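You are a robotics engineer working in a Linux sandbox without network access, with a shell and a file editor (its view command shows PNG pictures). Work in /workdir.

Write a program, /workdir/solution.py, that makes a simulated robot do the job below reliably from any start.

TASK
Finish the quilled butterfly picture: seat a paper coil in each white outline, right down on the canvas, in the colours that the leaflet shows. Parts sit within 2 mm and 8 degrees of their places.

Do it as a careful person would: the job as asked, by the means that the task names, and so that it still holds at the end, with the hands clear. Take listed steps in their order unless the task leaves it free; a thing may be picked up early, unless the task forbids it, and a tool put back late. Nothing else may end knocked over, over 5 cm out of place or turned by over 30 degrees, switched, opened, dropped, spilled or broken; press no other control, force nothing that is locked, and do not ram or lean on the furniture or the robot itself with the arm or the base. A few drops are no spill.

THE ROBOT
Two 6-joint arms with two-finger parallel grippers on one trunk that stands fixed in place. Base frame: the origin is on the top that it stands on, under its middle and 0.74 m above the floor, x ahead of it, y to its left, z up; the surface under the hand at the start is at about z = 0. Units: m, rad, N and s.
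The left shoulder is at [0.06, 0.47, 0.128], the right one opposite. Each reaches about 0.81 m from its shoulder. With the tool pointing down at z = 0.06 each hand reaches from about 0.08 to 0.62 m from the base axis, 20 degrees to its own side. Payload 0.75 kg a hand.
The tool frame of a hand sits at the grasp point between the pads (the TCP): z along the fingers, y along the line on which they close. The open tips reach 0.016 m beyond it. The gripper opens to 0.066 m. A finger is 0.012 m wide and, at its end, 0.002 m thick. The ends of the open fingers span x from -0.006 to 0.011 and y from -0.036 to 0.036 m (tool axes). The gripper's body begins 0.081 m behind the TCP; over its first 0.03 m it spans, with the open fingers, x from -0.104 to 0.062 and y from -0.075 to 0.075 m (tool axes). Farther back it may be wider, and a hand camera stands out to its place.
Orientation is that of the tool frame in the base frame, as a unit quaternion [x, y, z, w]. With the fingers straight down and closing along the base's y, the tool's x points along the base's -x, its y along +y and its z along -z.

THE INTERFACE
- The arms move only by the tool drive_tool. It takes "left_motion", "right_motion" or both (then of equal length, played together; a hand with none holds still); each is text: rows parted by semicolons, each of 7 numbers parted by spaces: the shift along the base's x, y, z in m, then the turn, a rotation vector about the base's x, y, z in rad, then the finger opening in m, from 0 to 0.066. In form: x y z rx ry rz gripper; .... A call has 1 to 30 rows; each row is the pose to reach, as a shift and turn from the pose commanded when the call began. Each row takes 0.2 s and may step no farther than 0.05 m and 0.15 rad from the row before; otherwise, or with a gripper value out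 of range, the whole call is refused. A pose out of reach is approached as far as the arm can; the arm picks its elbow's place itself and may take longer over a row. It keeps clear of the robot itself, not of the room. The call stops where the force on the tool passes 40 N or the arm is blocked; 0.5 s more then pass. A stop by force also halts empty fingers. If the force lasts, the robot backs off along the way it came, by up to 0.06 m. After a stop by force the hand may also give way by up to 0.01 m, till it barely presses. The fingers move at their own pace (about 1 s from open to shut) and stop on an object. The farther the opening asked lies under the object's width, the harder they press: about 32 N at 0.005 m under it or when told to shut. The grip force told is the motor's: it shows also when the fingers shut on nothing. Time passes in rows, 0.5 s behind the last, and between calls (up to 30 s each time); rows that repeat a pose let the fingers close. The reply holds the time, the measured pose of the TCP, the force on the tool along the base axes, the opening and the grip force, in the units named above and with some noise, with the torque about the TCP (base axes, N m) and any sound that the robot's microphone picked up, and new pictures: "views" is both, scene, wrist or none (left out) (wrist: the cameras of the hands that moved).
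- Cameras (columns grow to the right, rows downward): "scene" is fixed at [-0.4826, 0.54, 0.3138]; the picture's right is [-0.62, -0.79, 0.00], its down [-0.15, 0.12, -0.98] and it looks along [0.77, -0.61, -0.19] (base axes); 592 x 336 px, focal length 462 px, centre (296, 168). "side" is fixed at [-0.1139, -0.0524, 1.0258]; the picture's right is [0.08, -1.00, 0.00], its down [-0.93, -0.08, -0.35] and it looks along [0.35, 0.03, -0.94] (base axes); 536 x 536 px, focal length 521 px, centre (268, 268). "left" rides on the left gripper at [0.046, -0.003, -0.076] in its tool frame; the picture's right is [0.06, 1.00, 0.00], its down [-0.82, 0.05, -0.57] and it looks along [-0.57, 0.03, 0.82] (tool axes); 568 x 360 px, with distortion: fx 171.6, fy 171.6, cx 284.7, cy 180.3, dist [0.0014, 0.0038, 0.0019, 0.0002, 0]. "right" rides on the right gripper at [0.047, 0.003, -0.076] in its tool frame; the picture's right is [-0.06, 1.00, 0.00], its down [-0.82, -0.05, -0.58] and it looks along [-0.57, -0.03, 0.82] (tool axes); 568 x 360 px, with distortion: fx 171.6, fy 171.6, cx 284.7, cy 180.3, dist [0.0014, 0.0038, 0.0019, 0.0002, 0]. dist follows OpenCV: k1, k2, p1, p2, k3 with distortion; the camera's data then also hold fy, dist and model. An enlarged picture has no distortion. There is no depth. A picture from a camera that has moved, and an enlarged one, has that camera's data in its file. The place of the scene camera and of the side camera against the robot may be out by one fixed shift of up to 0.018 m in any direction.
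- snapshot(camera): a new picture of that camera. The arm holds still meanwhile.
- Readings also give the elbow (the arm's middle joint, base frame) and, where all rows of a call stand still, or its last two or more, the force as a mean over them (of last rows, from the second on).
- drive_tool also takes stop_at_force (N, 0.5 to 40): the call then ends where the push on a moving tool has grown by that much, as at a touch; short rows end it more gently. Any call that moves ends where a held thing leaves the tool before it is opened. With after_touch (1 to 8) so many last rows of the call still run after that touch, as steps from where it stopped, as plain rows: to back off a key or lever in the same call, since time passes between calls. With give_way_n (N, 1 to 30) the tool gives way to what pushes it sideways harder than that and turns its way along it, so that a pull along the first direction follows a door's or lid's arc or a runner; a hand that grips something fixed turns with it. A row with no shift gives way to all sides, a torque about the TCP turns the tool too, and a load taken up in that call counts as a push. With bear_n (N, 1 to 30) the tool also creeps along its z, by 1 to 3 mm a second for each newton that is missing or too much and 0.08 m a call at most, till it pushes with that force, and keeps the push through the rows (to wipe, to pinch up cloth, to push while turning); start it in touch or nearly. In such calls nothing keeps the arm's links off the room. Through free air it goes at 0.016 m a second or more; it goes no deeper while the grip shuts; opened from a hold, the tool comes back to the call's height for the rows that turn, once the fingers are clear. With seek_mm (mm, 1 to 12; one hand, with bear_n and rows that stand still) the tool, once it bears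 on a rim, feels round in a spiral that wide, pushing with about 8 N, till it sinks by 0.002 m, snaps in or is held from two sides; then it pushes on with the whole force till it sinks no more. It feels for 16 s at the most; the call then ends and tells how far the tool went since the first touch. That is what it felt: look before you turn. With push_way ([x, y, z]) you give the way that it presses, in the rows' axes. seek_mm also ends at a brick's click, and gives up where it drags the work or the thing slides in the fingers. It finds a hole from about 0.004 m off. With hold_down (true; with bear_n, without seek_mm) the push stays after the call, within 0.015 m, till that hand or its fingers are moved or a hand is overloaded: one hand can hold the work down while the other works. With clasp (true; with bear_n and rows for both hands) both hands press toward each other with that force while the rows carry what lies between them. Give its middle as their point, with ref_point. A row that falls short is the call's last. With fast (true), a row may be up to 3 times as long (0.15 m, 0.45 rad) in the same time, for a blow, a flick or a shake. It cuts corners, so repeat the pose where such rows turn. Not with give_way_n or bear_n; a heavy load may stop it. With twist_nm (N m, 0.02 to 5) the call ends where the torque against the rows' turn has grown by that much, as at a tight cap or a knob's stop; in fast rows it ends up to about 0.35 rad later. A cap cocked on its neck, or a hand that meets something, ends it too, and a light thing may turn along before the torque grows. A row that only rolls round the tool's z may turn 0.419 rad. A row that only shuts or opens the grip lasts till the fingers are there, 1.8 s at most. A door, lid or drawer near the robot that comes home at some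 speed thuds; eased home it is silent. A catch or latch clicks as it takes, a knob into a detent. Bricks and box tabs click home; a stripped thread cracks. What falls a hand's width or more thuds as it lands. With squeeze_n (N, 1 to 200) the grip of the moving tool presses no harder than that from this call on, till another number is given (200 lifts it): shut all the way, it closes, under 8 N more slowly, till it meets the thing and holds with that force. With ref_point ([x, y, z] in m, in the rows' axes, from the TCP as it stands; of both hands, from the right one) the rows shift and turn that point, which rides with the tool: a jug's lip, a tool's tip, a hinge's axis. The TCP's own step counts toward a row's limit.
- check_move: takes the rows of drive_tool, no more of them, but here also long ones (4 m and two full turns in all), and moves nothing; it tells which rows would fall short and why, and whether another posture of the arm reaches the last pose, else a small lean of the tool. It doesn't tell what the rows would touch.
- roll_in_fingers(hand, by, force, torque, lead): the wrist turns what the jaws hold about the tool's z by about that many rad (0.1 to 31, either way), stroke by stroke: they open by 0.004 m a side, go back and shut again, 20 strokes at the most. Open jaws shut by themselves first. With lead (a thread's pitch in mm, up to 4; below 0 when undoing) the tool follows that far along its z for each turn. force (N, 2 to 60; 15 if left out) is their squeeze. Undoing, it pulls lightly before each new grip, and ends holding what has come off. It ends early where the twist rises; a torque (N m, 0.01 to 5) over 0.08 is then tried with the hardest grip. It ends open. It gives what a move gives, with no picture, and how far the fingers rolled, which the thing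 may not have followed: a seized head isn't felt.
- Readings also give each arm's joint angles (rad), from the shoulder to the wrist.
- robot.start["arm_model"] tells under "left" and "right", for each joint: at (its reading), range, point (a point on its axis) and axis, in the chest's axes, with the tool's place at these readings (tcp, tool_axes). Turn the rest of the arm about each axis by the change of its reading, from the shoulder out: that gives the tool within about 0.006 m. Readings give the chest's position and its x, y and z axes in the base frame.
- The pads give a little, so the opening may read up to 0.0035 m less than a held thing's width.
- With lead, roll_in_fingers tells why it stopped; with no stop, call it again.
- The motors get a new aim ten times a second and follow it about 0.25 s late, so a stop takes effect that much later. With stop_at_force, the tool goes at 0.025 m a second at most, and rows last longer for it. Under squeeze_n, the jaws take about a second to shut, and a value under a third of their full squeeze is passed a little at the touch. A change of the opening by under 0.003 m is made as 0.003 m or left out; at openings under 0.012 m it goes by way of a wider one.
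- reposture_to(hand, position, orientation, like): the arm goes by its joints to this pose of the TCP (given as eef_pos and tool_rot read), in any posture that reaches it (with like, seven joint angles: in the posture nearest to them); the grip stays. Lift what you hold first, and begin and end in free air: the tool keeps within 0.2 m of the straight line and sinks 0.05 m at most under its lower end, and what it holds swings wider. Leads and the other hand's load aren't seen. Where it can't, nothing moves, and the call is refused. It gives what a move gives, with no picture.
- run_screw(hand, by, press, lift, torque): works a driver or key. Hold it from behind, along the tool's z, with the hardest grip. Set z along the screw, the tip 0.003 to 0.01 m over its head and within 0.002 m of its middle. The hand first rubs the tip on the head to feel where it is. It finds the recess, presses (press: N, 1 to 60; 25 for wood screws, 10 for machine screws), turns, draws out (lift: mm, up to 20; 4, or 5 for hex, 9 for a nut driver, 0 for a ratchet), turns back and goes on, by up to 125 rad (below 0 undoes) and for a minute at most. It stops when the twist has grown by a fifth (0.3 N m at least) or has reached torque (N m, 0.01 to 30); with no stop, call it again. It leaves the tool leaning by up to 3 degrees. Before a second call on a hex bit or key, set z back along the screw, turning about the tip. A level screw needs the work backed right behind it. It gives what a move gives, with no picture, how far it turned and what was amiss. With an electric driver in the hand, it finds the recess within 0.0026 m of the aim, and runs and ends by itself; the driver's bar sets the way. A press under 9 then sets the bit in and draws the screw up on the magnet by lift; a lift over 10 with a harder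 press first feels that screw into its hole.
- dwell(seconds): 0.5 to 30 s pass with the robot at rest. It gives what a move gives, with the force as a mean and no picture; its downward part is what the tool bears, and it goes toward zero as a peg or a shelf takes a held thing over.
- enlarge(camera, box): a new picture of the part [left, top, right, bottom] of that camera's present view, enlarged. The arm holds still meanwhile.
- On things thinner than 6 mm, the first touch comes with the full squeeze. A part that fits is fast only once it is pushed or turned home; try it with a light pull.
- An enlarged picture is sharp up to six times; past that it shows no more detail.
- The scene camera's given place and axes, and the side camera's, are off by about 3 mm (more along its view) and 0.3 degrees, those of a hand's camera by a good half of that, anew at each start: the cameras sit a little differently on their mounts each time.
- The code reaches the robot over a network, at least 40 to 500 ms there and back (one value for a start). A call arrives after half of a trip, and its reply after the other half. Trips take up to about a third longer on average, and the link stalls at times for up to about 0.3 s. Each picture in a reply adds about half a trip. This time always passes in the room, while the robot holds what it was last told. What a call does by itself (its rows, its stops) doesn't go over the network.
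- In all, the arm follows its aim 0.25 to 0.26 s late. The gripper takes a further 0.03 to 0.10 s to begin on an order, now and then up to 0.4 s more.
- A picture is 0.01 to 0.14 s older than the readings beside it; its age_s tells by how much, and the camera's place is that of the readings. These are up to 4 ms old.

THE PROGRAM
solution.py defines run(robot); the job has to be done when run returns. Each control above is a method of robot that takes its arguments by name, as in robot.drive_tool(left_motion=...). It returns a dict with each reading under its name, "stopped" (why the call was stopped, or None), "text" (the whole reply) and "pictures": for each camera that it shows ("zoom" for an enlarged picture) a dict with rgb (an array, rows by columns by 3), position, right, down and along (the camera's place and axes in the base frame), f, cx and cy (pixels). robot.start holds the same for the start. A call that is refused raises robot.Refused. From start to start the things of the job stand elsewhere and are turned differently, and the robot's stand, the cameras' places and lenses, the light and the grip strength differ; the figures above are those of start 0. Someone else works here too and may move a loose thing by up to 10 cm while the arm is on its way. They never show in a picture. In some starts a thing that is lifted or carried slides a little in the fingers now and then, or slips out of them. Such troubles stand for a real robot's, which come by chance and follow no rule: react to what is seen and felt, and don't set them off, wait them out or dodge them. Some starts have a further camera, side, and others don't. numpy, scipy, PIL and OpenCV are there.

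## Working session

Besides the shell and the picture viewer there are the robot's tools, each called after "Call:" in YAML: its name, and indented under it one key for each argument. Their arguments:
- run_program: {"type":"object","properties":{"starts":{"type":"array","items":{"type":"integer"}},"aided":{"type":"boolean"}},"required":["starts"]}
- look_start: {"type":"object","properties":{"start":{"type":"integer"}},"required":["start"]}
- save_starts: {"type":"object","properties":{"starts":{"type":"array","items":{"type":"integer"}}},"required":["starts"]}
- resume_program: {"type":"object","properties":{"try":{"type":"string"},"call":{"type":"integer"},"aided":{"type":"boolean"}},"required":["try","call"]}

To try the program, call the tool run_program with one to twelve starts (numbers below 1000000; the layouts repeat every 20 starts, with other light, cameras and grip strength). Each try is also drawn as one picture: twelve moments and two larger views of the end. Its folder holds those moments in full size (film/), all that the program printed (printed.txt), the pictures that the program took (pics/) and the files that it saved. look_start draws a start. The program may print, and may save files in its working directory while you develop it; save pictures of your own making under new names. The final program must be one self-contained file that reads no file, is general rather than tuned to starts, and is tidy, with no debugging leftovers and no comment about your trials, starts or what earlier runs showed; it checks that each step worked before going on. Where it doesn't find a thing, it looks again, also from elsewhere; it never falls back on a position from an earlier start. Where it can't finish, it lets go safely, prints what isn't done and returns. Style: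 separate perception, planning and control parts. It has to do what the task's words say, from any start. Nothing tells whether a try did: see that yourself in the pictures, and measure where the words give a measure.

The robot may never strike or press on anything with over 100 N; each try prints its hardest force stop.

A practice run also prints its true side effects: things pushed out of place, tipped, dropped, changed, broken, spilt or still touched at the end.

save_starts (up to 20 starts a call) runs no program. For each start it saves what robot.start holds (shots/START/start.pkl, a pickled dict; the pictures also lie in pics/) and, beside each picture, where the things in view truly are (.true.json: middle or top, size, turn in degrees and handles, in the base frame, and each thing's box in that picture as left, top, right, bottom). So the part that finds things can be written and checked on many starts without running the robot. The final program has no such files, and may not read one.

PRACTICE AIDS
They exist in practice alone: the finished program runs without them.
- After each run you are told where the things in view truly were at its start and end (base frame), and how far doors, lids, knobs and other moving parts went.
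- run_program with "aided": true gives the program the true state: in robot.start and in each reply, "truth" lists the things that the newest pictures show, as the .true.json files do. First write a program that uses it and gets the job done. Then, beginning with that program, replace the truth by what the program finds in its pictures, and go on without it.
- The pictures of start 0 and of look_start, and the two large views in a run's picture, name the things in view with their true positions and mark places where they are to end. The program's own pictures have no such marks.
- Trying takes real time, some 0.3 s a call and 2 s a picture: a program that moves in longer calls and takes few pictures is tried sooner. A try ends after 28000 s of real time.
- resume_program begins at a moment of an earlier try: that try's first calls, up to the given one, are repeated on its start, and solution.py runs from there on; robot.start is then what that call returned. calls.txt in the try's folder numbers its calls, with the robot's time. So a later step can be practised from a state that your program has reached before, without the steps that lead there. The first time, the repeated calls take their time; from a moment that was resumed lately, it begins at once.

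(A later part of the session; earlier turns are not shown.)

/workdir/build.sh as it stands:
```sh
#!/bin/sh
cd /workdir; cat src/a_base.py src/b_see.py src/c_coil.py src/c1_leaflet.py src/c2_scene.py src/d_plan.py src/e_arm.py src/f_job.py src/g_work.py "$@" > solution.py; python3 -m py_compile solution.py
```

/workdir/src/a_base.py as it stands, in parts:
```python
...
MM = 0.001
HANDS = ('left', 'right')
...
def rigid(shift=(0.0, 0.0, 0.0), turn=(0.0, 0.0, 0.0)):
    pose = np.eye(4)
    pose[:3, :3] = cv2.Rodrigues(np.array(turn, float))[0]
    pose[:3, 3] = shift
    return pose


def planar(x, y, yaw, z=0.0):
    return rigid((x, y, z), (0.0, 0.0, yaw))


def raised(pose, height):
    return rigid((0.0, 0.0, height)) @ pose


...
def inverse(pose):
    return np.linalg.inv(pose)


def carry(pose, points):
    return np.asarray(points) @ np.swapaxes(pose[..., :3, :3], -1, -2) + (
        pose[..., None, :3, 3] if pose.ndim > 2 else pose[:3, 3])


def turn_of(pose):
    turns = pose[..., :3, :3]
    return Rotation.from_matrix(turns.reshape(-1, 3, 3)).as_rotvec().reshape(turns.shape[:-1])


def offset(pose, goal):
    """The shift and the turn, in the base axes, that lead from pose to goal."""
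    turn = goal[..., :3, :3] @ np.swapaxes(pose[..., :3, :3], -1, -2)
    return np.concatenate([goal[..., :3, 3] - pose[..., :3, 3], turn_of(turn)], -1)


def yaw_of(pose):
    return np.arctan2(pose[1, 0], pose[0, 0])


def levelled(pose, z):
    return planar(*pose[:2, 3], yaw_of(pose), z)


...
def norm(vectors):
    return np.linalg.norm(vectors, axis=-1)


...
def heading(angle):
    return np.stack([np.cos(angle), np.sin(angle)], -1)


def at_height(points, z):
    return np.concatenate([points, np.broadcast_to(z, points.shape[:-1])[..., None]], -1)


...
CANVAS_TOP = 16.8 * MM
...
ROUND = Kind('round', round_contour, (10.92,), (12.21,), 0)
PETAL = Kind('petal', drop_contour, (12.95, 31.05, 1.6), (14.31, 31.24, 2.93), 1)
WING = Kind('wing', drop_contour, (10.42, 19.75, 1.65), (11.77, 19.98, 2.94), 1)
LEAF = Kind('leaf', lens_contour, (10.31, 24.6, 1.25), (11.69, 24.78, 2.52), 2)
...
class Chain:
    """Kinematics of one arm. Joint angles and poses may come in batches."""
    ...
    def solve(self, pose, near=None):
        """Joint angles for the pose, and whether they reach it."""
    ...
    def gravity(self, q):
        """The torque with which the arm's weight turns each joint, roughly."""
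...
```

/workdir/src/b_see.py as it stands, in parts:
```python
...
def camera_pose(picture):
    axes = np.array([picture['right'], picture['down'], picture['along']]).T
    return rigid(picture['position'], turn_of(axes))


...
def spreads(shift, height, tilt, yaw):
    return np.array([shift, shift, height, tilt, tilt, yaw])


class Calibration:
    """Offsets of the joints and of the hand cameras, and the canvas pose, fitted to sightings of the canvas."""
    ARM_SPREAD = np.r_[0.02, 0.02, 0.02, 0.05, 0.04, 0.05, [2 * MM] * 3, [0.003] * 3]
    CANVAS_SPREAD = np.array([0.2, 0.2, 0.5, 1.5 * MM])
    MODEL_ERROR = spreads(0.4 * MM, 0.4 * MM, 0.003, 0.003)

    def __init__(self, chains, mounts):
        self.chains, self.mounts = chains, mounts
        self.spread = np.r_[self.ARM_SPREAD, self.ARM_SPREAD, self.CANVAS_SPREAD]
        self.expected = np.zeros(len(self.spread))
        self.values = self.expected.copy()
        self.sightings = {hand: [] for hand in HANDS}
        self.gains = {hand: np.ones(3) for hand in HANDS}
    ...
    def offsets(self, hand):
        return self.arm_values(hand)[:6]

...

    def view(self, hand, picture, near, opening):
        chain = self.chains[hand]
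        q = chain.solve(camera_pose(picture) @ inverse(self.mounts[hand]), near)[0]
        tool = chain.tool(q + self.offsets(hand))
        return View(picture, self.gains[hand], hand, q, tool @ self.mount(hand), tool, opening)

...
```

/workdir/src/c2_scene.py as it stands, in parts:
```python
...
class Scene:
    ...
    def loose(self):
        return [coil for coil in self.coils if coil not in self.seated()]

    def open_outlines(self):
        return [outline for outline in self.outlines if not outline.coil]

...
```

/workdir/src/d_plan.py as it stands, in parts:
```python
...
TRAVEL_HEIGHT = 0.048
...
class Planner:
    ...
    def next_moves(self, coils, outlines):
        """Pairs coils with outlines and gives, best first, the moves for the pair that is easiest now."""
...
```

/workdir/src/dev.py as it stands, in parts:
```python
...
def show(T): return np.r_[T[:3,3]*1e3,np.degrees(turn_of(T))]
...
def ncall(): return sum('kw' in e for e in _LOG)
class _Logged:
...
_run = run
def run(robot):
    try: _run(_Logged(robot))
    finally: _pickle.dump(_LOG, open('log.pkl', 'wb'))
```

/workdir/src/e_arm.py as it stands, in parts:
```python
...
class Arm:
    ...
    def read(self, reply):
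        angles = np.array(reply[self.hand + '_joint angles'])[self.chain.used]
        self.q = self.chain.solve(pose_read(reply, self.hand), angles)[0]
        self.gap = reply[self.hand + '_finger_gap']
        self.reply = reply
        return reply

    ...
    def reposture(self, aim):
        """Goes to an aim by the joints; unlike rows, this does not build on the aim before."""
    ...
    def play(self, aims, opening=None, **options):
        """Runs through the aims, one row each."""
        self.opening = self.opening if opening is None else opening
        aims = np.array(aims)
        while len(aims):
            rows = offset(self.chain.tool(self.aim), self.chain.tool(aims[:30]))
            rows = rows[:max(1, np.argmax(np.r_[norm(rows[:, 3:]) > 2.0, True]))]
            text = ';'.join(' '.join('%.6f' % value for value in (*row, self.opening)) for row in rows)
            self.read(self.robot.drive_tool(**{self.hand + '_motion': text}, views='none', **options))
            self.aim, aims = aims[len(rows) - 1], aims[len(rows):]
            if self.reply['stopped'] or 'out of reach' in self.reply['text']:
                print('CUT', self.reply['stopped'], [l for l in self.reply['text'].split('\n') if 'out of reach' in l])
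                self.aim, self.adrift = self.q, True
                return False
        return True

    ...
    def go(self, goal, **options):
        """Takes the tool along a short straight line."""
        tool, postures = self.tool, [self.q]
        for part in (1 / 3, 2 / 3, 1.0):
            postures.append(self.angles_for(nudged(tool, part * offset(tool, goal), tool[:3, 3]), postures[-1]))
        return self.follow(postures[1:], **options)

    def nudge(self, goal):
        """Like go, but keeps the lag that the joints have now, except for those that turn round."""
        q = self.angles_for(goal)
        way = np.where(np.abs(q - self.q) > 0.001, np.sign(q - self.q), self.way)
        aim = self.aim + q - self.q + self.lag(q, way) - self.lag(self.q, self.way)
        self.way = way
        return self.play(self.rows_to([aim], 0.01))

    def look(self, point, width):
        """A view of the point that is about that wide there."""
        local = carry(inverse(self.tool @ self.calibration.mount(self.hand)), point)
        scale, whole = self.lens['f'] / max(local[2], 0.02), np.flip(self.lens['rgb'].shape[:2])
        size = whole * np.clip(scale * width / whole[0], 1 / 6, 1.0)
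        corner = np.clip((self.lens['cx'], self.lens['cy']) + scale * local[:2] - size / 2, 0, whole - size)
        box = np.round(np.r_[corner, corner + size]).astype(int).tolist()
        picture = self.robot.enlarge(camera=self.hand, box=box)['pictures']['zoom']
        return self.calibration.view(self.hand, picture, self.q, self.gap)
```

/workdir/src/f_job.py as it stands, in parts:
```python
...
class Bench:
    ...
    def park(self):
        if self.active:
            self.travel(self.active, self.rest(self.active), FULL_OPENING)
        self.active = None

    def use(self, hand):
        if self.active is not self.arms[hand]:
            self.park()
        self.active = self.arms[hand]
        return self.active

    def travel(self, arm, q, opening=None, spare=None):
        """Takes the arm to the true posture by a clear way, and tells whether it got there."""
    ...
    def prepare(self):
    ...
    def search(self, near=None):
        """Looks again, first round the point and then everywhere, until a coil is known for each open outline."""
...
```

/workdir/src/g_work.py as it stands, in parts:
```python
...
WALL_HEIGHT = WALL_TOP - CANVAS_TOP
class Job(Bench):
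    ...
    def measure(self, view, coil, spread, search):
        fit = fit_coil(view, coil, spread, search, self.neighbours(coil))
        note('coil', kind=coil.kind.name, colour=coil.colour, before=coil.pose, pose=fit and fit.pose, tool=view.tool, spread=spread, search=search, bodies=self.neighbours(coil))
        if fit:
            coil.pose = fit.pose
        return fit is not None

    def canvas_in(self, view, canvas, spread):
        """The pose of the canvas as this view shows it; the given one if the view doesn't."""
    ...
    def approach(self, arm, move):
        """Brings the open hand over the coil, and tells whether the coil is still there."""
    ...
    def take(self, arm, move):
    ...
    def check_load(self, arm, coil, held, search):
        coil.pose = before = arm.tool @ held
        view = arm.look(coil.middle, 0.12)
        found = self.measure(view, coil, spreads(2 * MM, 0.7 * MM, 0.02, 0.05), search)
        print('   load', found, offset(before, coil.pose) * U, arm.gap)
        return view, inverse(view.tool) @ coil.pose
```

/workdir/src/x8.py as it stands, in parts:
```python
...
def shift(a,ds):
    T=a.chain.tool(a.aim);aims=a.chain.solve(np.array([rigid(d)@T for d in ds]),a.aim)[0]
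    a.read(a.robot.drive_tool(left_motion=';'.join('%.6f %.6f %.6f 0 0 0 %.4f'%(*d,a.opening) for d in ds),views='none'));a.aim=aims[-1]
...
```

```bash
cd /workdir && cat > /tmp/d7.py <<'E'
exec(open('/workdir/off.py').read())
for run in ('023_start8','023_start11','022_start18','022_start8','022_start11'):
    L=pickle.load(open(f'/workdir/runs/{run}/log.pkl','rb'));st=L[0]['r']
    ch={h:Chain(st,h) for h in HANDS}
    for h in HANDS:
        P=[e for e in L if e['tag']=='play' and e['h']==h and e['ok'] and 'bear_n' not in e['opts'] and np.abs(e['aims'][-1]-e['aim0']).max()>1e-5]
        lag=np.array([e['aim']-e['q'] for e in P])*1e3
        last=np.array([(e['aims'][-1]-(e['aims'][-2] if len(e['aims'])>1 else e['aim0'])) for e in P])*1e3
        mv=np.array([e['q']-e['q0'] for e in P])*1e3
        load=ch[h].gravity(np.array([e['q'] for e in P]))
        out=[]
        for j in range(6):
            s=(np.sign(mv[:,j])==np.sign(last[:,j]))&(abs(mv[:,j])>4)&(abs(last[:,j])>3)
            w=np.sign(mv[s,j]);l=load[s,j]
            A=np.c_[np.ones(s.sum()),w,l,w*abs(l)] if j in(1,2) else np.c_[np.ones(s.sum()),w]
            x=np.linalg.lstsq(A,lag[s,j],rcond=None)[0];r=lag[s,j]-A@x
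            out.append('j%d n%d %s rms %.1f'%(j,s.sum(),x.round(1),r.std()))
        print(run,h,' | '.join(out))
        if run=='023_start8' and h=='left':
            for a,b,c,d in list(zip(lag,mv,last,load))[12:]: print('   lag',a.round(0),'moved',b.round(0),'last',c.round(0),d[1:3].round(1))
E
python3 /tmp/d7.py
```

```text
023_start8 left j0 n19 [-1.7  4.9] rms 5.0 | j1 n26 [-0.1  6.7 -3.2  2. ] rms 5.0 | j2 n34 [  1.4 -20.4  -3.7   9.1] rms 10.9 | j3 n19 [-1.   2.6] rms 4.7 | j4 n33 [3.4 7.6] rms 7.6 | j5 n25 [-0.2  4. ] rms 4.7
   lag [ -9. -15.  -2.  -5.  -7.  -2.] moved [-1045.  -185.   185.  -279.   -80. -1051.] last [-105.  -20.   21.  -28.   -9. -105.] [1.9 3.5]
   lag [  7.  -2. -12. -10.  -7.  13.] moved [ 682.  853. -510. -129. -438.  743.] last [ 38.  48. -48.  -6.  -7.  39.] [7.1 3.3]
   lag [ 1. -3.  0. -2. -2.  3.] moved [  0.  28.  45. -11. -74.  17.] last [  0.  10.  14.  -4. -24.   6.] [7.1 3.2]
   lag [ 1. -4.  1.  0. -1. -0.] moved [  1.  27.  16.  -6. -41.  10.] last [  0.  13.   9.  -2. -20.   4.] [7.2 3.1]
   lag [ -1. -50.  -4.   1.   3.   1.] moved [  1. -61. -74.  12. 132. -25.] last [  0. -21. -24.   3.  44.  -7.] [7.1 3.3]
   lag [  3.   3. -39.   1.  20.  -5.] moved [ 159.  409. -719.   86.  253. -672.] last [  20.   70. -131.   11.   54.  -86.] [9.2 3.6]
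   lag [  5.   1. -15.  -3.   6.  -1.] moved [  2.   9.  33.  -3. -40.   8.] last [  2.   7.   5.  -2. -10.   2.] [9.2 3.6]
   lag [  4.   2. -31.   1.  11.  -2.] moved [  6.  17. -13.  -9.   4.  -7.] last [  5.  18. -29.  -5.   9.  -8.] [9.3 3.6]
   lag [-1. -2. -8. -1.  1.  7.] moved [ -2.   8.   3.  13. -11.   1.] last [ -3.   2.  13.   5. -11.   5.] [9.3 3.6]
   lag [ -1. -19. -15.   3.  13.   2.] moved [  1.   2. -70.  -2.  89.  -7.] last [  0. -17. -85.   1. 102.  -5.] [9.4 3.6]
   lag [  0. -38.   3.  -4. -10.   4.] moved [ -0.  -2.  23.  -8. -40.  -6.] last [ -0.  -0.   8.  -3. -15.  -0.] [9.4 3.6]
   lag [ 2. -8. -9. -4.  2.  2.] moved [  2.   1.  26.  -7. -32.  15.] last [ 2. 10.  5. -2. -7.  4.] [9.4 3.6]
   lag [  2. -10. -15.  -4.   2.  -8.] moved [  1.   6. -13.  -1.   0.  -0.] last [  0.   4. -20.  -0.   1. -11.] [9.4 3.6]
   lag [ -1. -21. -46.   3.  26. -21.] moved [  1.   4. -39.  -1.  76.  14.] last [  0. -17. -86.   2. 102.  -7.] [9.3 3.6]
   lag [ -1. -54.   7.   2.  -9.   2.] moved [-12. -13.  23.   6. -17.  -1.] last [-4. -5.  9.  2. -7.  0.] [9.3 3.6]
   lag [  2. -15.   1.   1.  -3.   2.] moved [  3.   7.  21.  -6. -24.   9.] last [ 2. 11.  4. -2. -4.  2.] [9.3 3.6]
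   lag [  0. -60.   9.   3.  -7.  -3.] moved [ 1. -1. -5.  5. -1. -2.] last [ -0. -15.   1.   3.  -2.  -3.] [9.3 3.6]
   lag [-10. -28. -38. -13.  30.  -3.] moved [ 10.   0. -29.  16.  64.  -5.] last [  0. -28. -67.   3.  95.  -8.] [9.  3.6]
   lag [ -3.   1. -29.  -2.  12.  -4.] moved [ -16.   53. -131.    1.  114.  -16.] last [ -5.  22. -51.  -0.  42.  -6.] [9.2 3.6]
   lag [ -2.  -4. -20.  -6.   4.  -4.] moved [ -1.  21. -20.  -2.  11.  -2.] last [ -0.  16. -11.  -7.   3.  -2.] [9.3 3.6]
   lag [ -1. -50.  -2.  -3.  -3.   2.] moved [ -2.  -0.  17.  -5. -20.  -6.] last [  0. -23.  17.  -1. -14.   0.] [9.3 3.6]
   lag [ 5. -2.  7.  1. -6. 11.] moved [  0.   0.   7.   4. -18.   5.] last [ 1. 12.  4.  2. -5.  4.] [9.3 3.6]
   lag [ -0. -49. -13.  -1.   2.  -2.] moved [   0.  -22. -100.    3.  119.   -8.] last [  0.  -2. -37.   0.  41.  -3.] [9.3 3.6]
   lag [-24. -18.  -8.   5.  13. -17.] moved [ -834. -1270.  1307.    63.   106.   -62.] last [-71. -95.  43.   6.  67.  -7.] [2.  3.5]
023_start8 right j0 n26 [0.2 3.7] rms 3.6 | j1 n48 [-9.7 14.6 -1.7  0.5] rms 5.7 | j2 n58 [-30.4  22.1   7.8  -4.3] rms 7.0 | j3 n20 [0.1 5.1] rms 4.7 | j4 n63 [0.9 5.5] rms 7.8 | j5 n37 [0.1 5.6] rms 4.3
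023_start11 left j0 n20 [-1.6  6.4] rms 3.4 | j1 n39 [-4.9 13.  -2.2  0.9] rms 5.1 | j2 n48 [-8.1  7.5  0.3  0.2] rms 5.3 | j3 n20 [-0.5  3.4] rms 3.0 | j4 n52 [1.1 6.5] rms 5.1 | j5 n29 [0.8 5.8] rms 4.4
023_start11 right j0 n20 [0.8 2.5] rms 2.6 | j1 n42 [-1.9 14.8 -2.4  0.3] rms 4.4 | j2 n41 [-0.  -4.9 -2.3  3.9] rms 5.0 | j3 n25 [0.5 3.6] rms 3.3 | j4 n49 [1.2 4.9] rms 4.5 | j5 n35 [1.1 4.4] rms 5.0
022_start18 left j0 n15 [0.3 4.4] rms 4.8 | j1 n14 [-3.3 11.3 -2.5  0.8] rms 3.0 | j2 n14 [109.7 -92.1 -34.2  30.3] rms 3.2 | j3 n10 [0.4 5.6] rms 3.5 | j4 n14 [-0.2  4.1] rms 4.0 | j5 n16 [0.1 6.3] rms 3.8
022_start18 right j0 n13 [0.2 3.4] rms 2.9 | j1 n13 [-8.2  7.1 -2.4  1.8] rms 2.5 | j2 n12 [-57.5  42.3  14.4  -8.9] rms 3.9 | j3 n11 [0.2 3.5] rms 1.5 | j4 n12 [-1.6  5.6] rms 3.6 | j5 n13 [1.5 4.5] rms 3.3
022_start8 left j0 n13 [-1.2  3.2] rms 1.3 | j1 n13 [ 2.3  4.9 -3.4  2.3] rms 4.5 | j2 n13 [-83.7  29.3  20.8  -5. ] rms 9.9 | j3 n11 [0.7 4.5] rms 1.9 | j4 n13 [-0.1  6.4] rms 6.4 | j5 n13 [-3.1  3.1] rms 2.6
022_start8 right j0 n11 [0.6 4.8] rms 4.0 | j1 n8 [-7.4 16.6 -2.3  0.4] rms 2.8 | j2 n9 [  73.1 -267.3  -23.1   79.8] rms 8.1 | j3 n5 [1.3 6. ] rms 2.5 | j4 n10 [-1.6  4.3] rms 6.8 | j5 n11 [0.3 6.5] rms 4.2
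022_start11 left j0 n12 [-1.3  4.9] rms 2.8 | j1 n15 [-3.4  6.6 -2.4  2.2] rms 5.0 | j2 n16 [14.4 12.9 -7.1 -0.6] rms 7.8 | j3 n10 [0.6 4.6] rms 2.1 | j4 n15 [1.2 6.7] rms 4.3 | j5 n15 [-0.3  5.9] rms 3.5
022_start11 right j0 n10 [-1.6  4.3] rms 2.3 | j1 n11 [-2.3 14.5 -3.1  0.7] rms 2.1 | j2 n11 [-224.9 -206.4   62.6   62.3] rms 3.5 | j3 n9 [0.8 4.4] rms 2.1 | j4 n11 [-1.4  7.7] rms 4.0 | j5 n13 [-1.1  6. ] rms 4.9
```

```bash
cd /workdir && python3 - <<'E'
def sub(f,a,b):
    s=open(f).read();assert s.count(a)==1,(f,a,s.count(a));open(f,'w').write(s.replace(a,b))
sub('src/b_see.py',"""    def view(self, hand, picture, near, opening):
        chain = self.chains[hand]
        q = chain.solve(camera_pose(picture) @ inverse(self.mounts[hand]), near)[0]
        tool = chain.tool(q + self.offsets(hand))
""","""    def view(self, hand, picture, q, opening):
        tool = self.chains[hand].tool(q + self.offsets(hand))
""")
sub('src/b_see.py',"[2 * MM] * 3, [0.003] * 3]","[2.5 * MM] * 3, [0.003] * 3]")
sub('src/b_see.py',"MODEL_ERROR = spreads(0.4 * MM, 0.4 * MM, 0.003, 0.003)","MODEL_ERROR = spreads(0.7 * MM, 0.4 * MM, 0.003, 0.003)")
sub('src/e_arm.py','''    def look(self, point, width):''','''    def shift(self, step, **options):
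        """Shifts the aim without turning it, which the joints follow most truly."""
        aim = self.chain.solve(rigid(step) @ self.chain.tool(self.aim), self.aim)[0]
        self.way = np.where(np.abs(aim - self.aim) > 0.004, np.sign(aim - self.aim), self.way)
        parts = np.linspace(0, 1, int(norm(step) / 0.005) + 2)[1:]
        return self.play([self.chain.solve(rigid(part * step) @ self.chain.tool(self.aim), aim)[0] for part in parts], **options)

    def look(self, point, width):''')
sub('src/e_arm.py',"""            text = ';'.join(' '.join('%.6f' % value for value in (*row, self.opening)) for row in rows)
""","""            text = ';'.join(' '.join('%.5f' % value for value in (*row, self.opening)) for row in rows)
""")
s=open('src/dev.py').read()
s=s.replace("""    try: _run(_Logged(robot))
    finally: _pickle""","""    import sys,contextlib
    f=open('trace.txt','w')
    try:
        with contextlib.redirect_stdout(f): _run(_Logged(robot))
    finally:
        f.close();print(''.join(l for l in open('trace.txt') if l.startswith(('#','Not done'))))
        _pickle""")
open('src/dev.py','w').write(s)
E
cat > src/x12.py <<'E'


def run(robot):
    b=Job(robot);b.prepare();sc=b.scene;b.search();pl=Planner(sc,b.space)
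    rng=np.random.default_rng(int(b.calibration.canvas[0,3]*1e6)%1000)
    for step,kind in enumerate((ROUND,PETAL,WING,LEAF)):
        todo=[o for o in sc.open_outlines() if o.kind is kind]
        for _ in range(3):
            m=next(pl.next_moves(sc.loose(),todo));arm=b.use(m.hand);coil=m.coil
            print('=====',ncall(),m.hand,kind.name,coil.colour,m.cost,m.outline and sc.outlines.index(m.outline),show(m.grasp.grip))
            if b.approach(arm,m): break
            sc.coils.remove(coil);b.search(coil.middle)
        held=b.take(arm,m)
        arm.go(raised(arm.tool,TRAVEL_HEIGHT))
        canvas=b.calibration.canvas;local=inverse(canvas)@m.goal
        nose=kind.body.points[:,0].max()
        if kind is ROUND:
            r=m.goal[:2,3]-arm.chain.shoulder[:2];turn=np.arctan2(r[1],r[0])+np.pi/2-yaw_of(m.goal)
            local=local@planar(0,0,turn);held=held@planar(0,0,turn)
        def at(x,y,z,t): return canvas@local@rigid((nose+x,y,z),(0,t,0))@rigid((-nose,0,0))@inverse(held)
        def err(t):
            d=inverse(canvas@local)@arm.tool@held;print('    %-6s'%t,carry(d,(nose,0,0))*1e3,np.degrees(turn_of(d)),arm.reply[arm.hand+'_force']);return d
        def to(goal): arm.shift(carry(goal@held,(nose,0,0))-carry(arm.tool@held,(nose,0,0)))
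        res=[]
        for trial,(mode,off) in enumerate((('tilt',1.5),('plain',0),('tilt',1.5),('plain',0),('tilt',0))):
            tilt=min(np.arctan(4.5*MM/nose),.21) if mode=='tilt' else 0;s=4*MM if mode=='tilt' else 0
            dx,dy=off*MM*heading(rng.uniform(0,6.28))
            print(' --',ncall(),mode,'%.1f %.1f'%(dx*1e3,dy*1e3))
            b.travel(arm,arm.chain.solve(at(-s,0,TRAVEL_HEIGHT-CANVAS_TOP,tilt),None if trial==0 else arm.q+arm.offsets)[0],None,coil)
            if trial==0:
                view,held=b.check_load(arm,coil,held,3*MM);canvas=b.canvas_in(view,canvas,spreads(1.5*MM,1*MM,.004,.004))
            arm.go(at(dx-s,dy,WALL_HEIGHT+.010,tilt))
            view,held=b.check_load(arm,coil,held,2*MM);canvas=b.canvas_in(view,canvas,spreads(1.5*MM,1*MM,.004,.004))
            err('hover')
            to(at(dx-s,dy,WALL_HEIGHT+.003,tilt));err('low')
            if mode=='tilt':
                to(at(dx-s,dy,2.2*MM,tilt));d=err('dip')
                if carry(d,(nose,0,0))[2]>3.5*MM: to(at(dx-s,dy,2.2*MM,tilt));d=err('dip2')
                arm.nudge(at(dx+4*MM,dy,1.7*MM,tilt));err('slide')
                now=arm.tool@held;flat=levelled(now,(canvas@local)[2,3]-2*MM)
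                arm.nudge(flat@inverse(held));err('level')
            else:
                to(at(dx,dy,-2*MM,0));err('down')
            view,held=b.check_load(arm,coil,held,3*MM);canvas=b.canvas_in(view,canvas,spreads(1.5*MM,1*MM,.004,.004));d=err('seen')
            top=carry(d,at_height(kind.body.points,0.))[:,2].max();res.append('%s%.1f:%.1f'%(mode,off,top*1e3))
            if trial<4:
                arm.nudge(raised(arm.tool,.012));arm.go(raised(arm.tool,.025));arm.reposture(arm.q+arm.lag(arm.q,0))
        print('#',kind.name,m.hand,res)
        arm.play([arm.aim]*2,kind.width+.008)
        arm.go(raised(arm.tool,.04))
        view=arm.look(coil.middle,.14);canvas=b.canvas_in(view,canvas,spreads(1.5*MM,1*MM,.004,.004));b.measure(view,coil,spreads(2*MM,3*MM,.1,.1),3*MM);print('   final',offset(canvas@local,coil.pose)*U)
        if m.outline: m.outline.coil=coil
    b.park()
E
./build.sh src/x12.py src/dev.py && echo ok
```

```text
ok
```

Call:
run_program:
  starts: [8,11,3,7]

```text
start 8: the program ran to its end; ended at 346 s after 296 calls; force stops 0; side effects: none; picture: runs/024_start8/film.png
truly, at the start (base frame, m): round coil middle [0.366, 0.119, 0.008], turned 112.0 degrees; petal coil middle [0.541, 0.17, 0.008], turned 34.0 degrees; petal coil middle [0.302, 0.112, 0.008], turned 60.0 degrees; petal coil middle [0.211, -0.257, 0.008], turned -8.0 degrees; petal coil middle [0.294, 0.186, 0.008], turned 133.0 degrees; petal coil middle [0.342, -0.519, 0.008], turned 39.0 degrees; petal coil middle [0.521, 0.064, 0.008], turned -91.0 degrees; leaf coil middle [0.497, -0.195, 0.008], turned 2.0 degrees; leaf coil middle [0.49, -0.303, 0.008], turned 141.0 degrees; wing coil middle [0.393, -0.332, 0.008], turned 114.0 degrees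; wing coil middle [0.28, -0.334, 0.008], turned -20.0 degrees; outlined canvas middle [0.33, -0.08, 0.011], turned -90.0 degrees; leaflet middle [0.67, -0.102, 0.133], turned -93.0 degrees
truly, at the end (base frame, m): round coil middle [0.353, -0.039, 0.025], turned 60.0 degrees; petal coil middle [0.541, 0.17, 0.008], turned 34.0 degrees; petal coil middle [0.302, 0.112, 0.008], turned 60.0 degrees; petal coil middle [0.332, -0.075, 0.025], turned -119.0 degrees; petal coil middle [0.294, 0.186, 0.008], turned 133.0 degrees; petal coil middle [0.342, -0.519, 0.008], turned 39.0 degrees; petal coil middle [0.521, 0.064, 0.008], turned -91.0 degrees; leaf coil middle [0.28, -0.128, 0.025], turned -56.0 degrees; leaf coil middle [0.49, -0.303, 0.008], turned 141.0 degrees; wing coil middle [0.383, -0.138, 0.025], turned 40.0 degrees; wing coil middle [0.28, -0.334, 0.008], turned -20.0 degrees; outlined canvas middle [0.331, -0.081, 0.011], turned -90.0 degrees
# round left ['tilt1.5:1.2', 'plain0.0:0.2', 'tilt1.5:0.0', 'plain0.0:6.0', 'tilt0.0:1.0']
# petal right ['tilt1.5:1.1', 'plain0.0:1.1', 'tilt1.5:1.0', 'plain0.0:4.1', 'tilt0.0:1.8']
# wing right ['tilt1.5:0.3', 'plain0.0:1.5', 'tilt1.5:5.9', 'plain0.0:1.6', 'tilt0.0:3.4']
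# leaf right ['tilt1.5:1.5', 'plain0.0:-0.5', 'tilt1.5:-0.4', 'plain0.0:0.4', 'tilt0.0:2.2']

start 11: the program ran to its end; ended at 378 s after 298 calls; force stops 0; side effects: none; picture: runs/024_start11/film.png
truly, at the start (base frame, m): round coil middle [0.088, 0.223, 0.008], turned 60.0 degrees; petal coil middle [0.312, 0.272, 0.008], turned 178.0 degrees; petal coil middle [0.231, 0.281, 0.008], turned -147.0 degrees; petal coil middle [-0.018, -0.164, 0.008], turned 13.0 degrees; petal coil middle [0.028, 0.195, 0.008], turned -92.0 degrees; petal coil middle [0.125, -0.292, 0.008], turned -19.0 degrees; petal coil middle [0.296, 0.215, 0.008], turned 70.0 degrees; leaf coil middle [0.357, -0.158, 0.008], turned 173.0 degrees; leaf coil middle [0.293, -0.249, 0.008], turned 155.0 degrees; wing coil middle [0.178, -0.211, 0.008], turned 4.0 degrees; wing coil middle [0.227, -0.439, 0.008], turned 123.0 degrees; leaflet middle [0.506, -0.089, 0.133], turned -92.0 degrees; outlined canvas middle [0.18, -0.03, 0.011], turned -90.0 degrees; dye tub middle [0.61, 0.27, 0.027], turned -105.0 degrees; ribbon reel middle [0.6, -0.39, 0.011], turned -90.0 degrees
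truly, at the end (base frame, m): round coil middle [0.202, 0.011, 0.025], turned -31.0 degrees; petal coil middle [0.312, 0.272, 0.008], turned 178.0 degrees; petal coil middle [0.186, 0.319, 0.008], turned -155.0 degrees; petal coil middle [-0.018, -0.164, 0.008], turned 13.0 degrees; petal coil middle [0.028, 0.195, 0.008], turned -92.0 degrees; petal coil middle [0.125, -0.292, 0.008], turned -19.0 degrees; petal coil middle [0.24, 0.011, 0.028], turned 0.0 degrees; leaf coil middle [0.128, -0.078, 0.025], turned -55.0 degrees; leaf coil middle [0.293, -0.249, 0.008], turned 155.0 degrees; wing coil middle [0.178, -0.211, 0.008], turned 4.0 degrees; wing coil middle [0.232, -0.088, 0.025], turned 40.0 degrees; varnish tub middle [0.58, -0.49, 0.04], turned -90.0 degrees; quilling class sign middle [0.58, 0.42, 0.036], turned -74.0 degrees; ribbon reel middle [0.525, -0.59, 0.011], turned -90.0 degrees; dye tub middle [0.535, 0.605, 0.027], turned -60.0 degrees; ribbon reel middle [0.6, -0.39, 0.011], turned -90.0 degrees
# round left ['tilt1.5:-0.8', 'plain0.0:0.9', 'tilt1.5:0.5', 'plain0.0:0.4', 'tilt0.0:0.2']
# petal left ['tilt1.5:3.6', 'plain0.0:-0.6', 'tilt1.5:5.6', 'plain0.0:-0.9', 'tilt0.0:5.5']
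# wing right ['tilt1.5:0.5', 'plain0.0:0.0', 'tilt1.5:2.4', 'plain0.0:0.2', 'tilt0.0:2.6']
# leaf right ['tilt1.5:0.9', 'plain0.0:2.2', 'tilt1.5:1.9', 'plain0.0:0.3', 'tilt0.0:1.8']

start 3: the program ran to its end; ended at 323 s after 290 calls; force stops 0; side effects: none; picture: runs/024_start3/film.png
truly, at the start (base frame, m): round coil middle [0.183, 0.195, 0.008], turned -7.0 degrees; petal coil middle [0.402, 0.251, 0.008], turned 3.0 degrees; petal coil middle [0.296, 0.334, 0.008], turned -133.0 degrees; petal coil middle [0.25, -0.192, 0.008], turned 91.0 degrees; petal coil middle [0.098, 0.188, 0.008], turned 58.0 degrees; petal coil middle [0.198, -0.271, 0.008], turned -69.0 degrees; petal coil middle [0.482, 0.113, 0.008], turned 85.0 degrees; leaf coil middle [0.47, -0.23, 0.008], turned -143.0 degrees; leaf coil middle [0.403, -0.388, 0.008], turned 130.0 degrees; wing coil middle [0.367, -0.172, 0.008], turned 161.0 degrees; wing coil middle [0.099, -0.22, 0.008], turned 34.0 degrees; outlined canvas middle [0.28, 0.02, 0.011], turned -90.0 degrees; leaflet middle [0.621, -0.04, 0.133], turned -90.0 degrees; dye tub middle [0.71, 0.32, 0.027], turned -105.0 degrees
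truly, at the end (base frame, m): round coil middle [0.249, 0.213, 0.008], turned -6.0 degrees; petal coil middle [0.281, 0.097, 0.025], turned 120.0 degrees; petal coil middle [0.296, 0.334, 0.008], turned -133.0 degrees; petal coil middle [0.25, -0.192, 0.008], turned 91.0 degrees; petal coil middle [0.098, 0.188, 0.008], turned 58.0 degrees; petal coil middle [0.198, -0.271, 0.008], turned -69.0 degrees; petal coil middle [0.482, 0.113, 0.008], turned 85.0 degrees; leaf coil middle [0.47, -0.23, 0.008], turned -143.0 degrees; leaf coil middle [0.228, -0.028, 0.025], turned -56.0 degrees; wing coil middle [0.332, -0.037, 0.025], turned 39.0 degrees; wing coil middle [0.099, -0.22, 0.008], turned 34.0 degrees; ribbon reel middle [0.625, -0.54, 0.011], turned -90.0 degrees; ribbon reel middle [0.61, -0.61, 0.011], turned -90.0 degrees; varnish tub middle [0.68, -0.44, 0.04], turned -90.0 degrees; quilling class sign middle [0.68, 0.47, 0.036], turned -74.0 degrees; outlined canvas middle [0.279, 0.019, 0.011], turned -90.0 degrees
# round left ['tilt1.5:0.8', 'plain0.0:-2.8', 'tilt1.5:0.8', 'plain0.0:-1.0', 'tilt0.0:0.8']
# petal left ['tilt1.5:0.8', 'plain0.0:2.8', 'tilt1.5:1.4', 'plain0.0:0.9', 'tilt0.0:1.1']
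# wing right ['tilt1.5:5.3', 'plain0.0:0.1', 'tilt1.5:5.8', 'plain0.0:1.3', 'tilt0.0:-0.2']
# leaf right ['tilt1.5:5.7', 'plain0.0:1.0', 'tilt1.5:5.7', 'plain0.0:1.0', 'tilt0.0:4.2']

start 7: the program ran to its end; ended at 429 s after 289 calls; force stops 0; side effects: none; picture: runs/024_start7/film.png
truly, at the start (base frame, m): round coil middle [0.208, 0.171, 0.008], turned -116.0 degrees; petal coil middle [0.443, 0.219, 0.008], turned 178.0 degrees; petal coil middle [0.344, 0.304, 0.008], turned -172.0 degrees; petal coil middle [0.017, -0.2, 0.008], turned 117.0 degrees; petal coil middle [0.322, 0.164, 0.008], turned 1.0 degrees; petal coil middle [0.257, -0.436, 0.008], turned -18.0 degrees; petal coil middle [0.348, 0.243, 0.008], turned -13.0 degrees; leaf coil middle [0.292, -0.228, 0.008], turned 149.0 degrees; leaf coil middle [0.228, -0.322, 0.008], turned 0.0 degrees; wing coil middle [0.213, -0.253, 0.008], turned -69.0 degrees; wing coil middle [0.025, -0.327, 0.008], turned 22.0 degrees; leaflet middle [0.55, -0.111, 0.133], turned -101.0 degrees; outlined canvas middle [0.23, -0.03, 0.011], turned -90.0 degrees; dye tub middle [0.66, 0.27, 0.027], turned -105.0 degrees; quilling class sign middle [0.63, 0.42, 0.036], turned -74.0 degrees
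truly, at the end (base frame, m): round coil middle [0.253, 0.011, 0.025], turned 155.0 degrees; petal coil middle [0.273, -0.025, 0.025], turned -60.0 degrees; petal coil middle [0.344, 0.304, 0.008], turned -172.0 degrees; petal coil middle [0.017, -0.2, 0.008], turned 117.0 degrees; petal coil middle [0.322, 0.164, 0.008], turned 1.0 degrees; petal coil middle [0.257, -0.436, 0.008], turned -18.0 degrees; petal coil middle [0.348, 0.243, 0.008], turned -13.0 degrees; leaf coil middle [0.292, -0.228, 0.008], turned 149.0 degrees; leaf coil middle [0.179, -0.078, 0.025], turned -55.0 degrees; wing coil middle [0.267, -0.123, 0.025], turned -91.0 degrees; wing coil middle [0.025, -0.327, 0.008], turned 22.0 degrees; ribbon reel middle [0.575, -0.59, 0.011], turned -90.0 degrees; varnish tub middle [0.63, -0.49, 0.04], turned -90.0 degrees; quilling class sign middle [0.63, 0.42, 0.036], turned -74.0 degrees; dye tub middle [0.585, 0.605, 0.027], turned -60.0 degrees; dye tub middle [0.625, 0.55, 0.027], turned -100.0 degrees
# round left ['tilt1.5:0.4', 'plain0.0:0.6', 'tilt1.5:0.6', 'plain0.0:1.1', 'tilt0.0:1.2']
# petal left ['tilt1.5:1.6', 'plain0.0:2.4', 'tilt1.5:1.7', 'plain0.0:5.9', 'tilt0.0:4.0']
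# wing right ['tilt1.5:0.6', 'plain0.0:-1.0', 'tilt1.5:1.1', 'plain0.0:-0.3', 'tilt0.0:1.6']
# leaf right ['tilt1.5:1.9', 'plain0.0:1.7', 'tilt1.5:1.1', 'plain0.0:1.6', 'tilt0.0:0.2']
```

```bash
cd /workdir && grep -v "load True\|canvas [0-9]" runs/024_start11/trace.txt | cut -c1-110 | sed -n 38,120p; grep -c "NO CANVAS" runs/024*/trace.txt; grep -c "load False" runs/024*/trace.txt; head -12 runs/024_start3/trace.txt
```

```text
    seen   [11.18 -0.76 -0.31] [-1.14  0.98 -0.11] [1.5, -11.5, 0.4]
# round left ['tilt1.5:-0.8', 'plain0.0:0.9', 'tilt1.5:0.5', 'plain0.0:0.4', 'tilt0.0:0.2']
   final [ 0.02 -0.2   0.95 -1.83  2.85  0.13]
===== 108 left petal purple 0.0 2 [  1.   0.  24.   0. 180.   0.]
   approach False [0. 0. 0. 0. 0. 0.]
===== 113 left petal purple 0.0 2 [  1.   0.  24.   0. 180.   0.]
   approach True [ 0.03 -1.24 -1.7   0.   -0.01 -2.16]
   stage [-0.21 -0.46 -0.68 -0.25  0.07 -0.17]
   down [ 0.08  0.49 -0.76  0.08  0.21  0.35]
   grip 0.0242 16.2
   shut True [-0.94 -0.4  -0.37 -0.63  0.15  0.5 ]
 -- 120 tilt -0.5 -1.4
   NO CANVAS
    hover  [27.39 -1.69 15.8 ] [-0.25  8.31  0.54] [0.8, -0.7, 3.7]
    low    [28.48 -1.19  8.99] [-0.24  8.3   0.5 ] [0.6, -0.9, 2.6]
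    dip    [28.66 -1.56  2.39] [-0.23  8.28  0.34] [0.8, -0.2, 2.7]
    slide  [34.09 -1.6   0.15] [0.14 8.15 0.31] [5.2, -12.2, -2.6]
    level  [35.86 -0.68  2.16] [ 0.45  0.1  -0.19] [-3.6, 9.2, -0.4]
   NO CANVAS
    seen   [35.6  -0.79  3.56] [ 0.89 -0.76 -0.64] [-3.6, 9.2, -0.4]
 -- 132 plain 0.0 0.0
   NO CANVAS
    hover  [31.36 -0.75 16.01] [ 0.27 -0.26  0.21] [1.1, -0.5, 2.7]
    low    [32.55  0.42  8.1 ] [ 0.28 -0.27  0.17] [0.9, -1.5, 2.9]
    down   [33.43  0.39  0.71] [ 0.29 -0.29  0.12] [1.1, -2.3, 11.1]
   NO CANVAS
    seen   [35.19  0.43 -0.75] [0.17 0.21 0.69] [1.1, -2.3, 11.1]
 -- 141 tilt 1.5 0.2
   NO CANVAS
    hover  [29.02  0.91 16.72] [ 0.28  7.49 -0.73] [0.6, -1.2, 4.4]
    low    [29.71 -0.1   8.52] [ 0.3   7.47 -0.79] [0.9, -0.7, 2.0]
    dip    [29.99 -0.51  1.61] [ 0.31  7.45 -0.83] [0.4, -1.2, 2.9]
    slide  [34.96 -1.06 -0.19] [0.06 8.35 0.5 ] [8.0, -12.7, -3.7]
    level  [39.61  1.52  4.75] [ 0.51 -0.03 -0.15] [-4.2, 9.6, 2.2]
    seen   [36.68  2.26  5.62] [ 0.65 -0.3  -0.12] [-4.2, 9.6, 2.2]
 -- 152 plain -0.0 -0.0
    hover  [33.88  0.11 16.75] [0.06 0.04 0.13] [-0.2, -1.3, 3.2]
    low    [32.86 -0.68  7.45] [0.07 0.02 0.19] [0.6, -1.8, 3.4]
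    down   [32.04  0.53  0.24] [0.18 0.01 0.15] [0.4, -1.6, 8.2]
   NO CANVAS
    seen   [33.83  0.53 -1.31] [0.04 0.49 0.36] [0.4, -1.6, 8.2]
 -- 161 tilt -0.0 0.0
   NO CANVAS
    hover  [27.93 -0.31 17.32] [-0.13  7.5  -0.48] [1.0, -1.1, 3.1]
    low    [28.64 -0.66  7.82] [-0.11  7.47 -0.43] [1.2, 0.0, 2.3]
    dip    [28.21  0.33  1.8 ] [-0.11  7.46 -0.46] [1.1, -1.2, 3.1]
    slide  [33.51 -0.51 -0.81] [0.08 8.12 0.4 ] [7.4, -11.7, -3.0]
    level  [37.38  2.3   3.87] [0.54 0.19 0.07] [-5.4, 9.7, 1.1]
    seen   [36.22  2.25  5.44] [ 0.58 -0.1  -0.18] [-5.4, 9.7, 1.1]
# petal left ['tilt1.5:3.6', 'plain0.0:-0.6', 'tilt1.5:5.6', 'plain0.0:-0.9', 'tilt0.0:5.5']
   final [ -3.13  -2.07   4.67 -10.99   2.89  -0.37]
===== 174 right wing orange 0.0 7 [  1.   0.  24.   0. 180.   0.]
   approach True [-2.74  0.63  2.04  0.06  0.01  2.98]
   stage [-0.4   0.33 -0.72  0.11  0.12  0.31]
   down [ 0.36 -0.38  0.3  -0.14 -0.28 -0.36]
   grip 0.0196 17.8
   shut True [-0.19  0.64 -0.91  0.03 -0.16 -1.51]
 -- 181 tilt 1.4 -0.5
    hover  [18.89  0.43 15.97] [ 0.2  11.82  0.29] [1.2, 0.9, 3.1]
    low    [19.04 -1.13  8.16] [ 0.09 11.87  0.29] [1.1, 2.5, 3.1]
    dip    [19.58 -1.09  2.38] [ 0.09 11.87  0.44] [1.2, 1.9, 2.9]
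    slide  [22.69  0.6   2.61] [-0.12 12.58 -0.4 ] [6.6, 10.5, -1.3]
    level  [22.06  0.68  1.34] [-0.25  0.32 -0.28] [-1.2, -7.0, 3.8]
    seen   [22.01 -0.32  0.08] [-0.19  0.72 -0.19] [-1.2, -7.0, 3.8]
 -- 195 plain -0.0 0.0
    hover  [20.27  0.55 14.78] [-0.18  1.06  1.13] [-0.4, 1.5, 3.8]
    low    [20.18  0.29  8.54] [-0.11  0.91  0.88] [0.7, 1.0, 3.5]
    down   [20.52 -0.23 -0.09] [-0.2   1.32  0.88] [2.0, 2.6, 6.0]
    seen   [22.11 -0.32 -0.97] [-0.06  1.82  0.13] [2.0, 2.6, 6.0]
 -- 204 tilt -1.4 0.4
    hover  [14.21  0.57 17.33] [-0.13 12.86  0.79] [1.0, 1.5, 3.1]
    low    [15.38  1.01  7.16] [-0.13 12.86  0.8 ] [0.0, 1.4, 3.3]
    dip    [15.03  0.27  2.56] [-0.13 12.87  0.69] [1.3, 0.4, 3.2]
    slide  [22.01  0.6   2.04] [ 0.04 12.31 -0.18] [6.6, 9.8, -3.5]
    level  [22.11 -0.41  2.19] [-0.08  0.18 -0.01] [-2.9, -7.3, 3.3]
    seen   [21.55 -0.42  1.77] [ 0.02  1.17 -0.7 ] [-2.9, -7.3, 3.3]
 -- 215 plain 0.0 0.0
    hover  [20.95 -0.84 15.29] [0.18 0.9  0.63] [2.0, 2.1, 3.4]
    low    [21.11 -0.5   8.1 ] [0.18 0.9  0.64] [1.0, 1.3, 4.2]
    down   [20.58  0.52 -0.08] [0.05 1.19 0.64] [0.1, 3.0, 5.7]
    seen   [22.24  0.34 -0.81] [-0.34  1.77  0.68] [0.1, 3.0, 5.7]
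 -- 224 tilt -0.0 -0.0
    hover  [16.21  0.17 15.33] [-0.03 12.61  0.17] [0.6, 1.4, 3.0]
runs/024_start11/trace.txt:19
runs/024_start3/trace.txt:19
runs/024_start7/trace.txt:22
runs/024_start8/trace.txt:14
runs/024_start11/trace.txt:0
runs/024_start3/trace.txt:11
runs/024_start7/trace.txt:0
runs/024_start8/trace.txt:0
===== 48 left round yellow 0.0 0 [  1.   0.  24.   0. 180.   0.]
   approach True [11.13  1.94 -2.16  0.08 -0.08 -0.  ]
   stage [ 0.3   0.83 -1.02  0.02 -0.24  0.02]
   down [-1.17 -0.5   0.25 -0.02  0.25 -0.31]
   grip 0.0 4.4
   shut False [0. 0. 0. 0. 0. 0.]
 -- 55 tilt 1.3 0.7
   load False [0. 0. 0. 0. 0. 0.] 0.0
   canvas 192 1.0 [-0.18  0.19  0.   -0.    0.08 -0.06]
   load False [0. 0. 0. 0. 0. 0.] 0.0
   canvas 151 1.0 [-0.11 -0.4  -0.08  0.08 -0.03 -0.03]
    hover  [ 7.55  0.94 15.85] [-0.18 11.73  0.13] [1.6, -1.6, 3.0]
```

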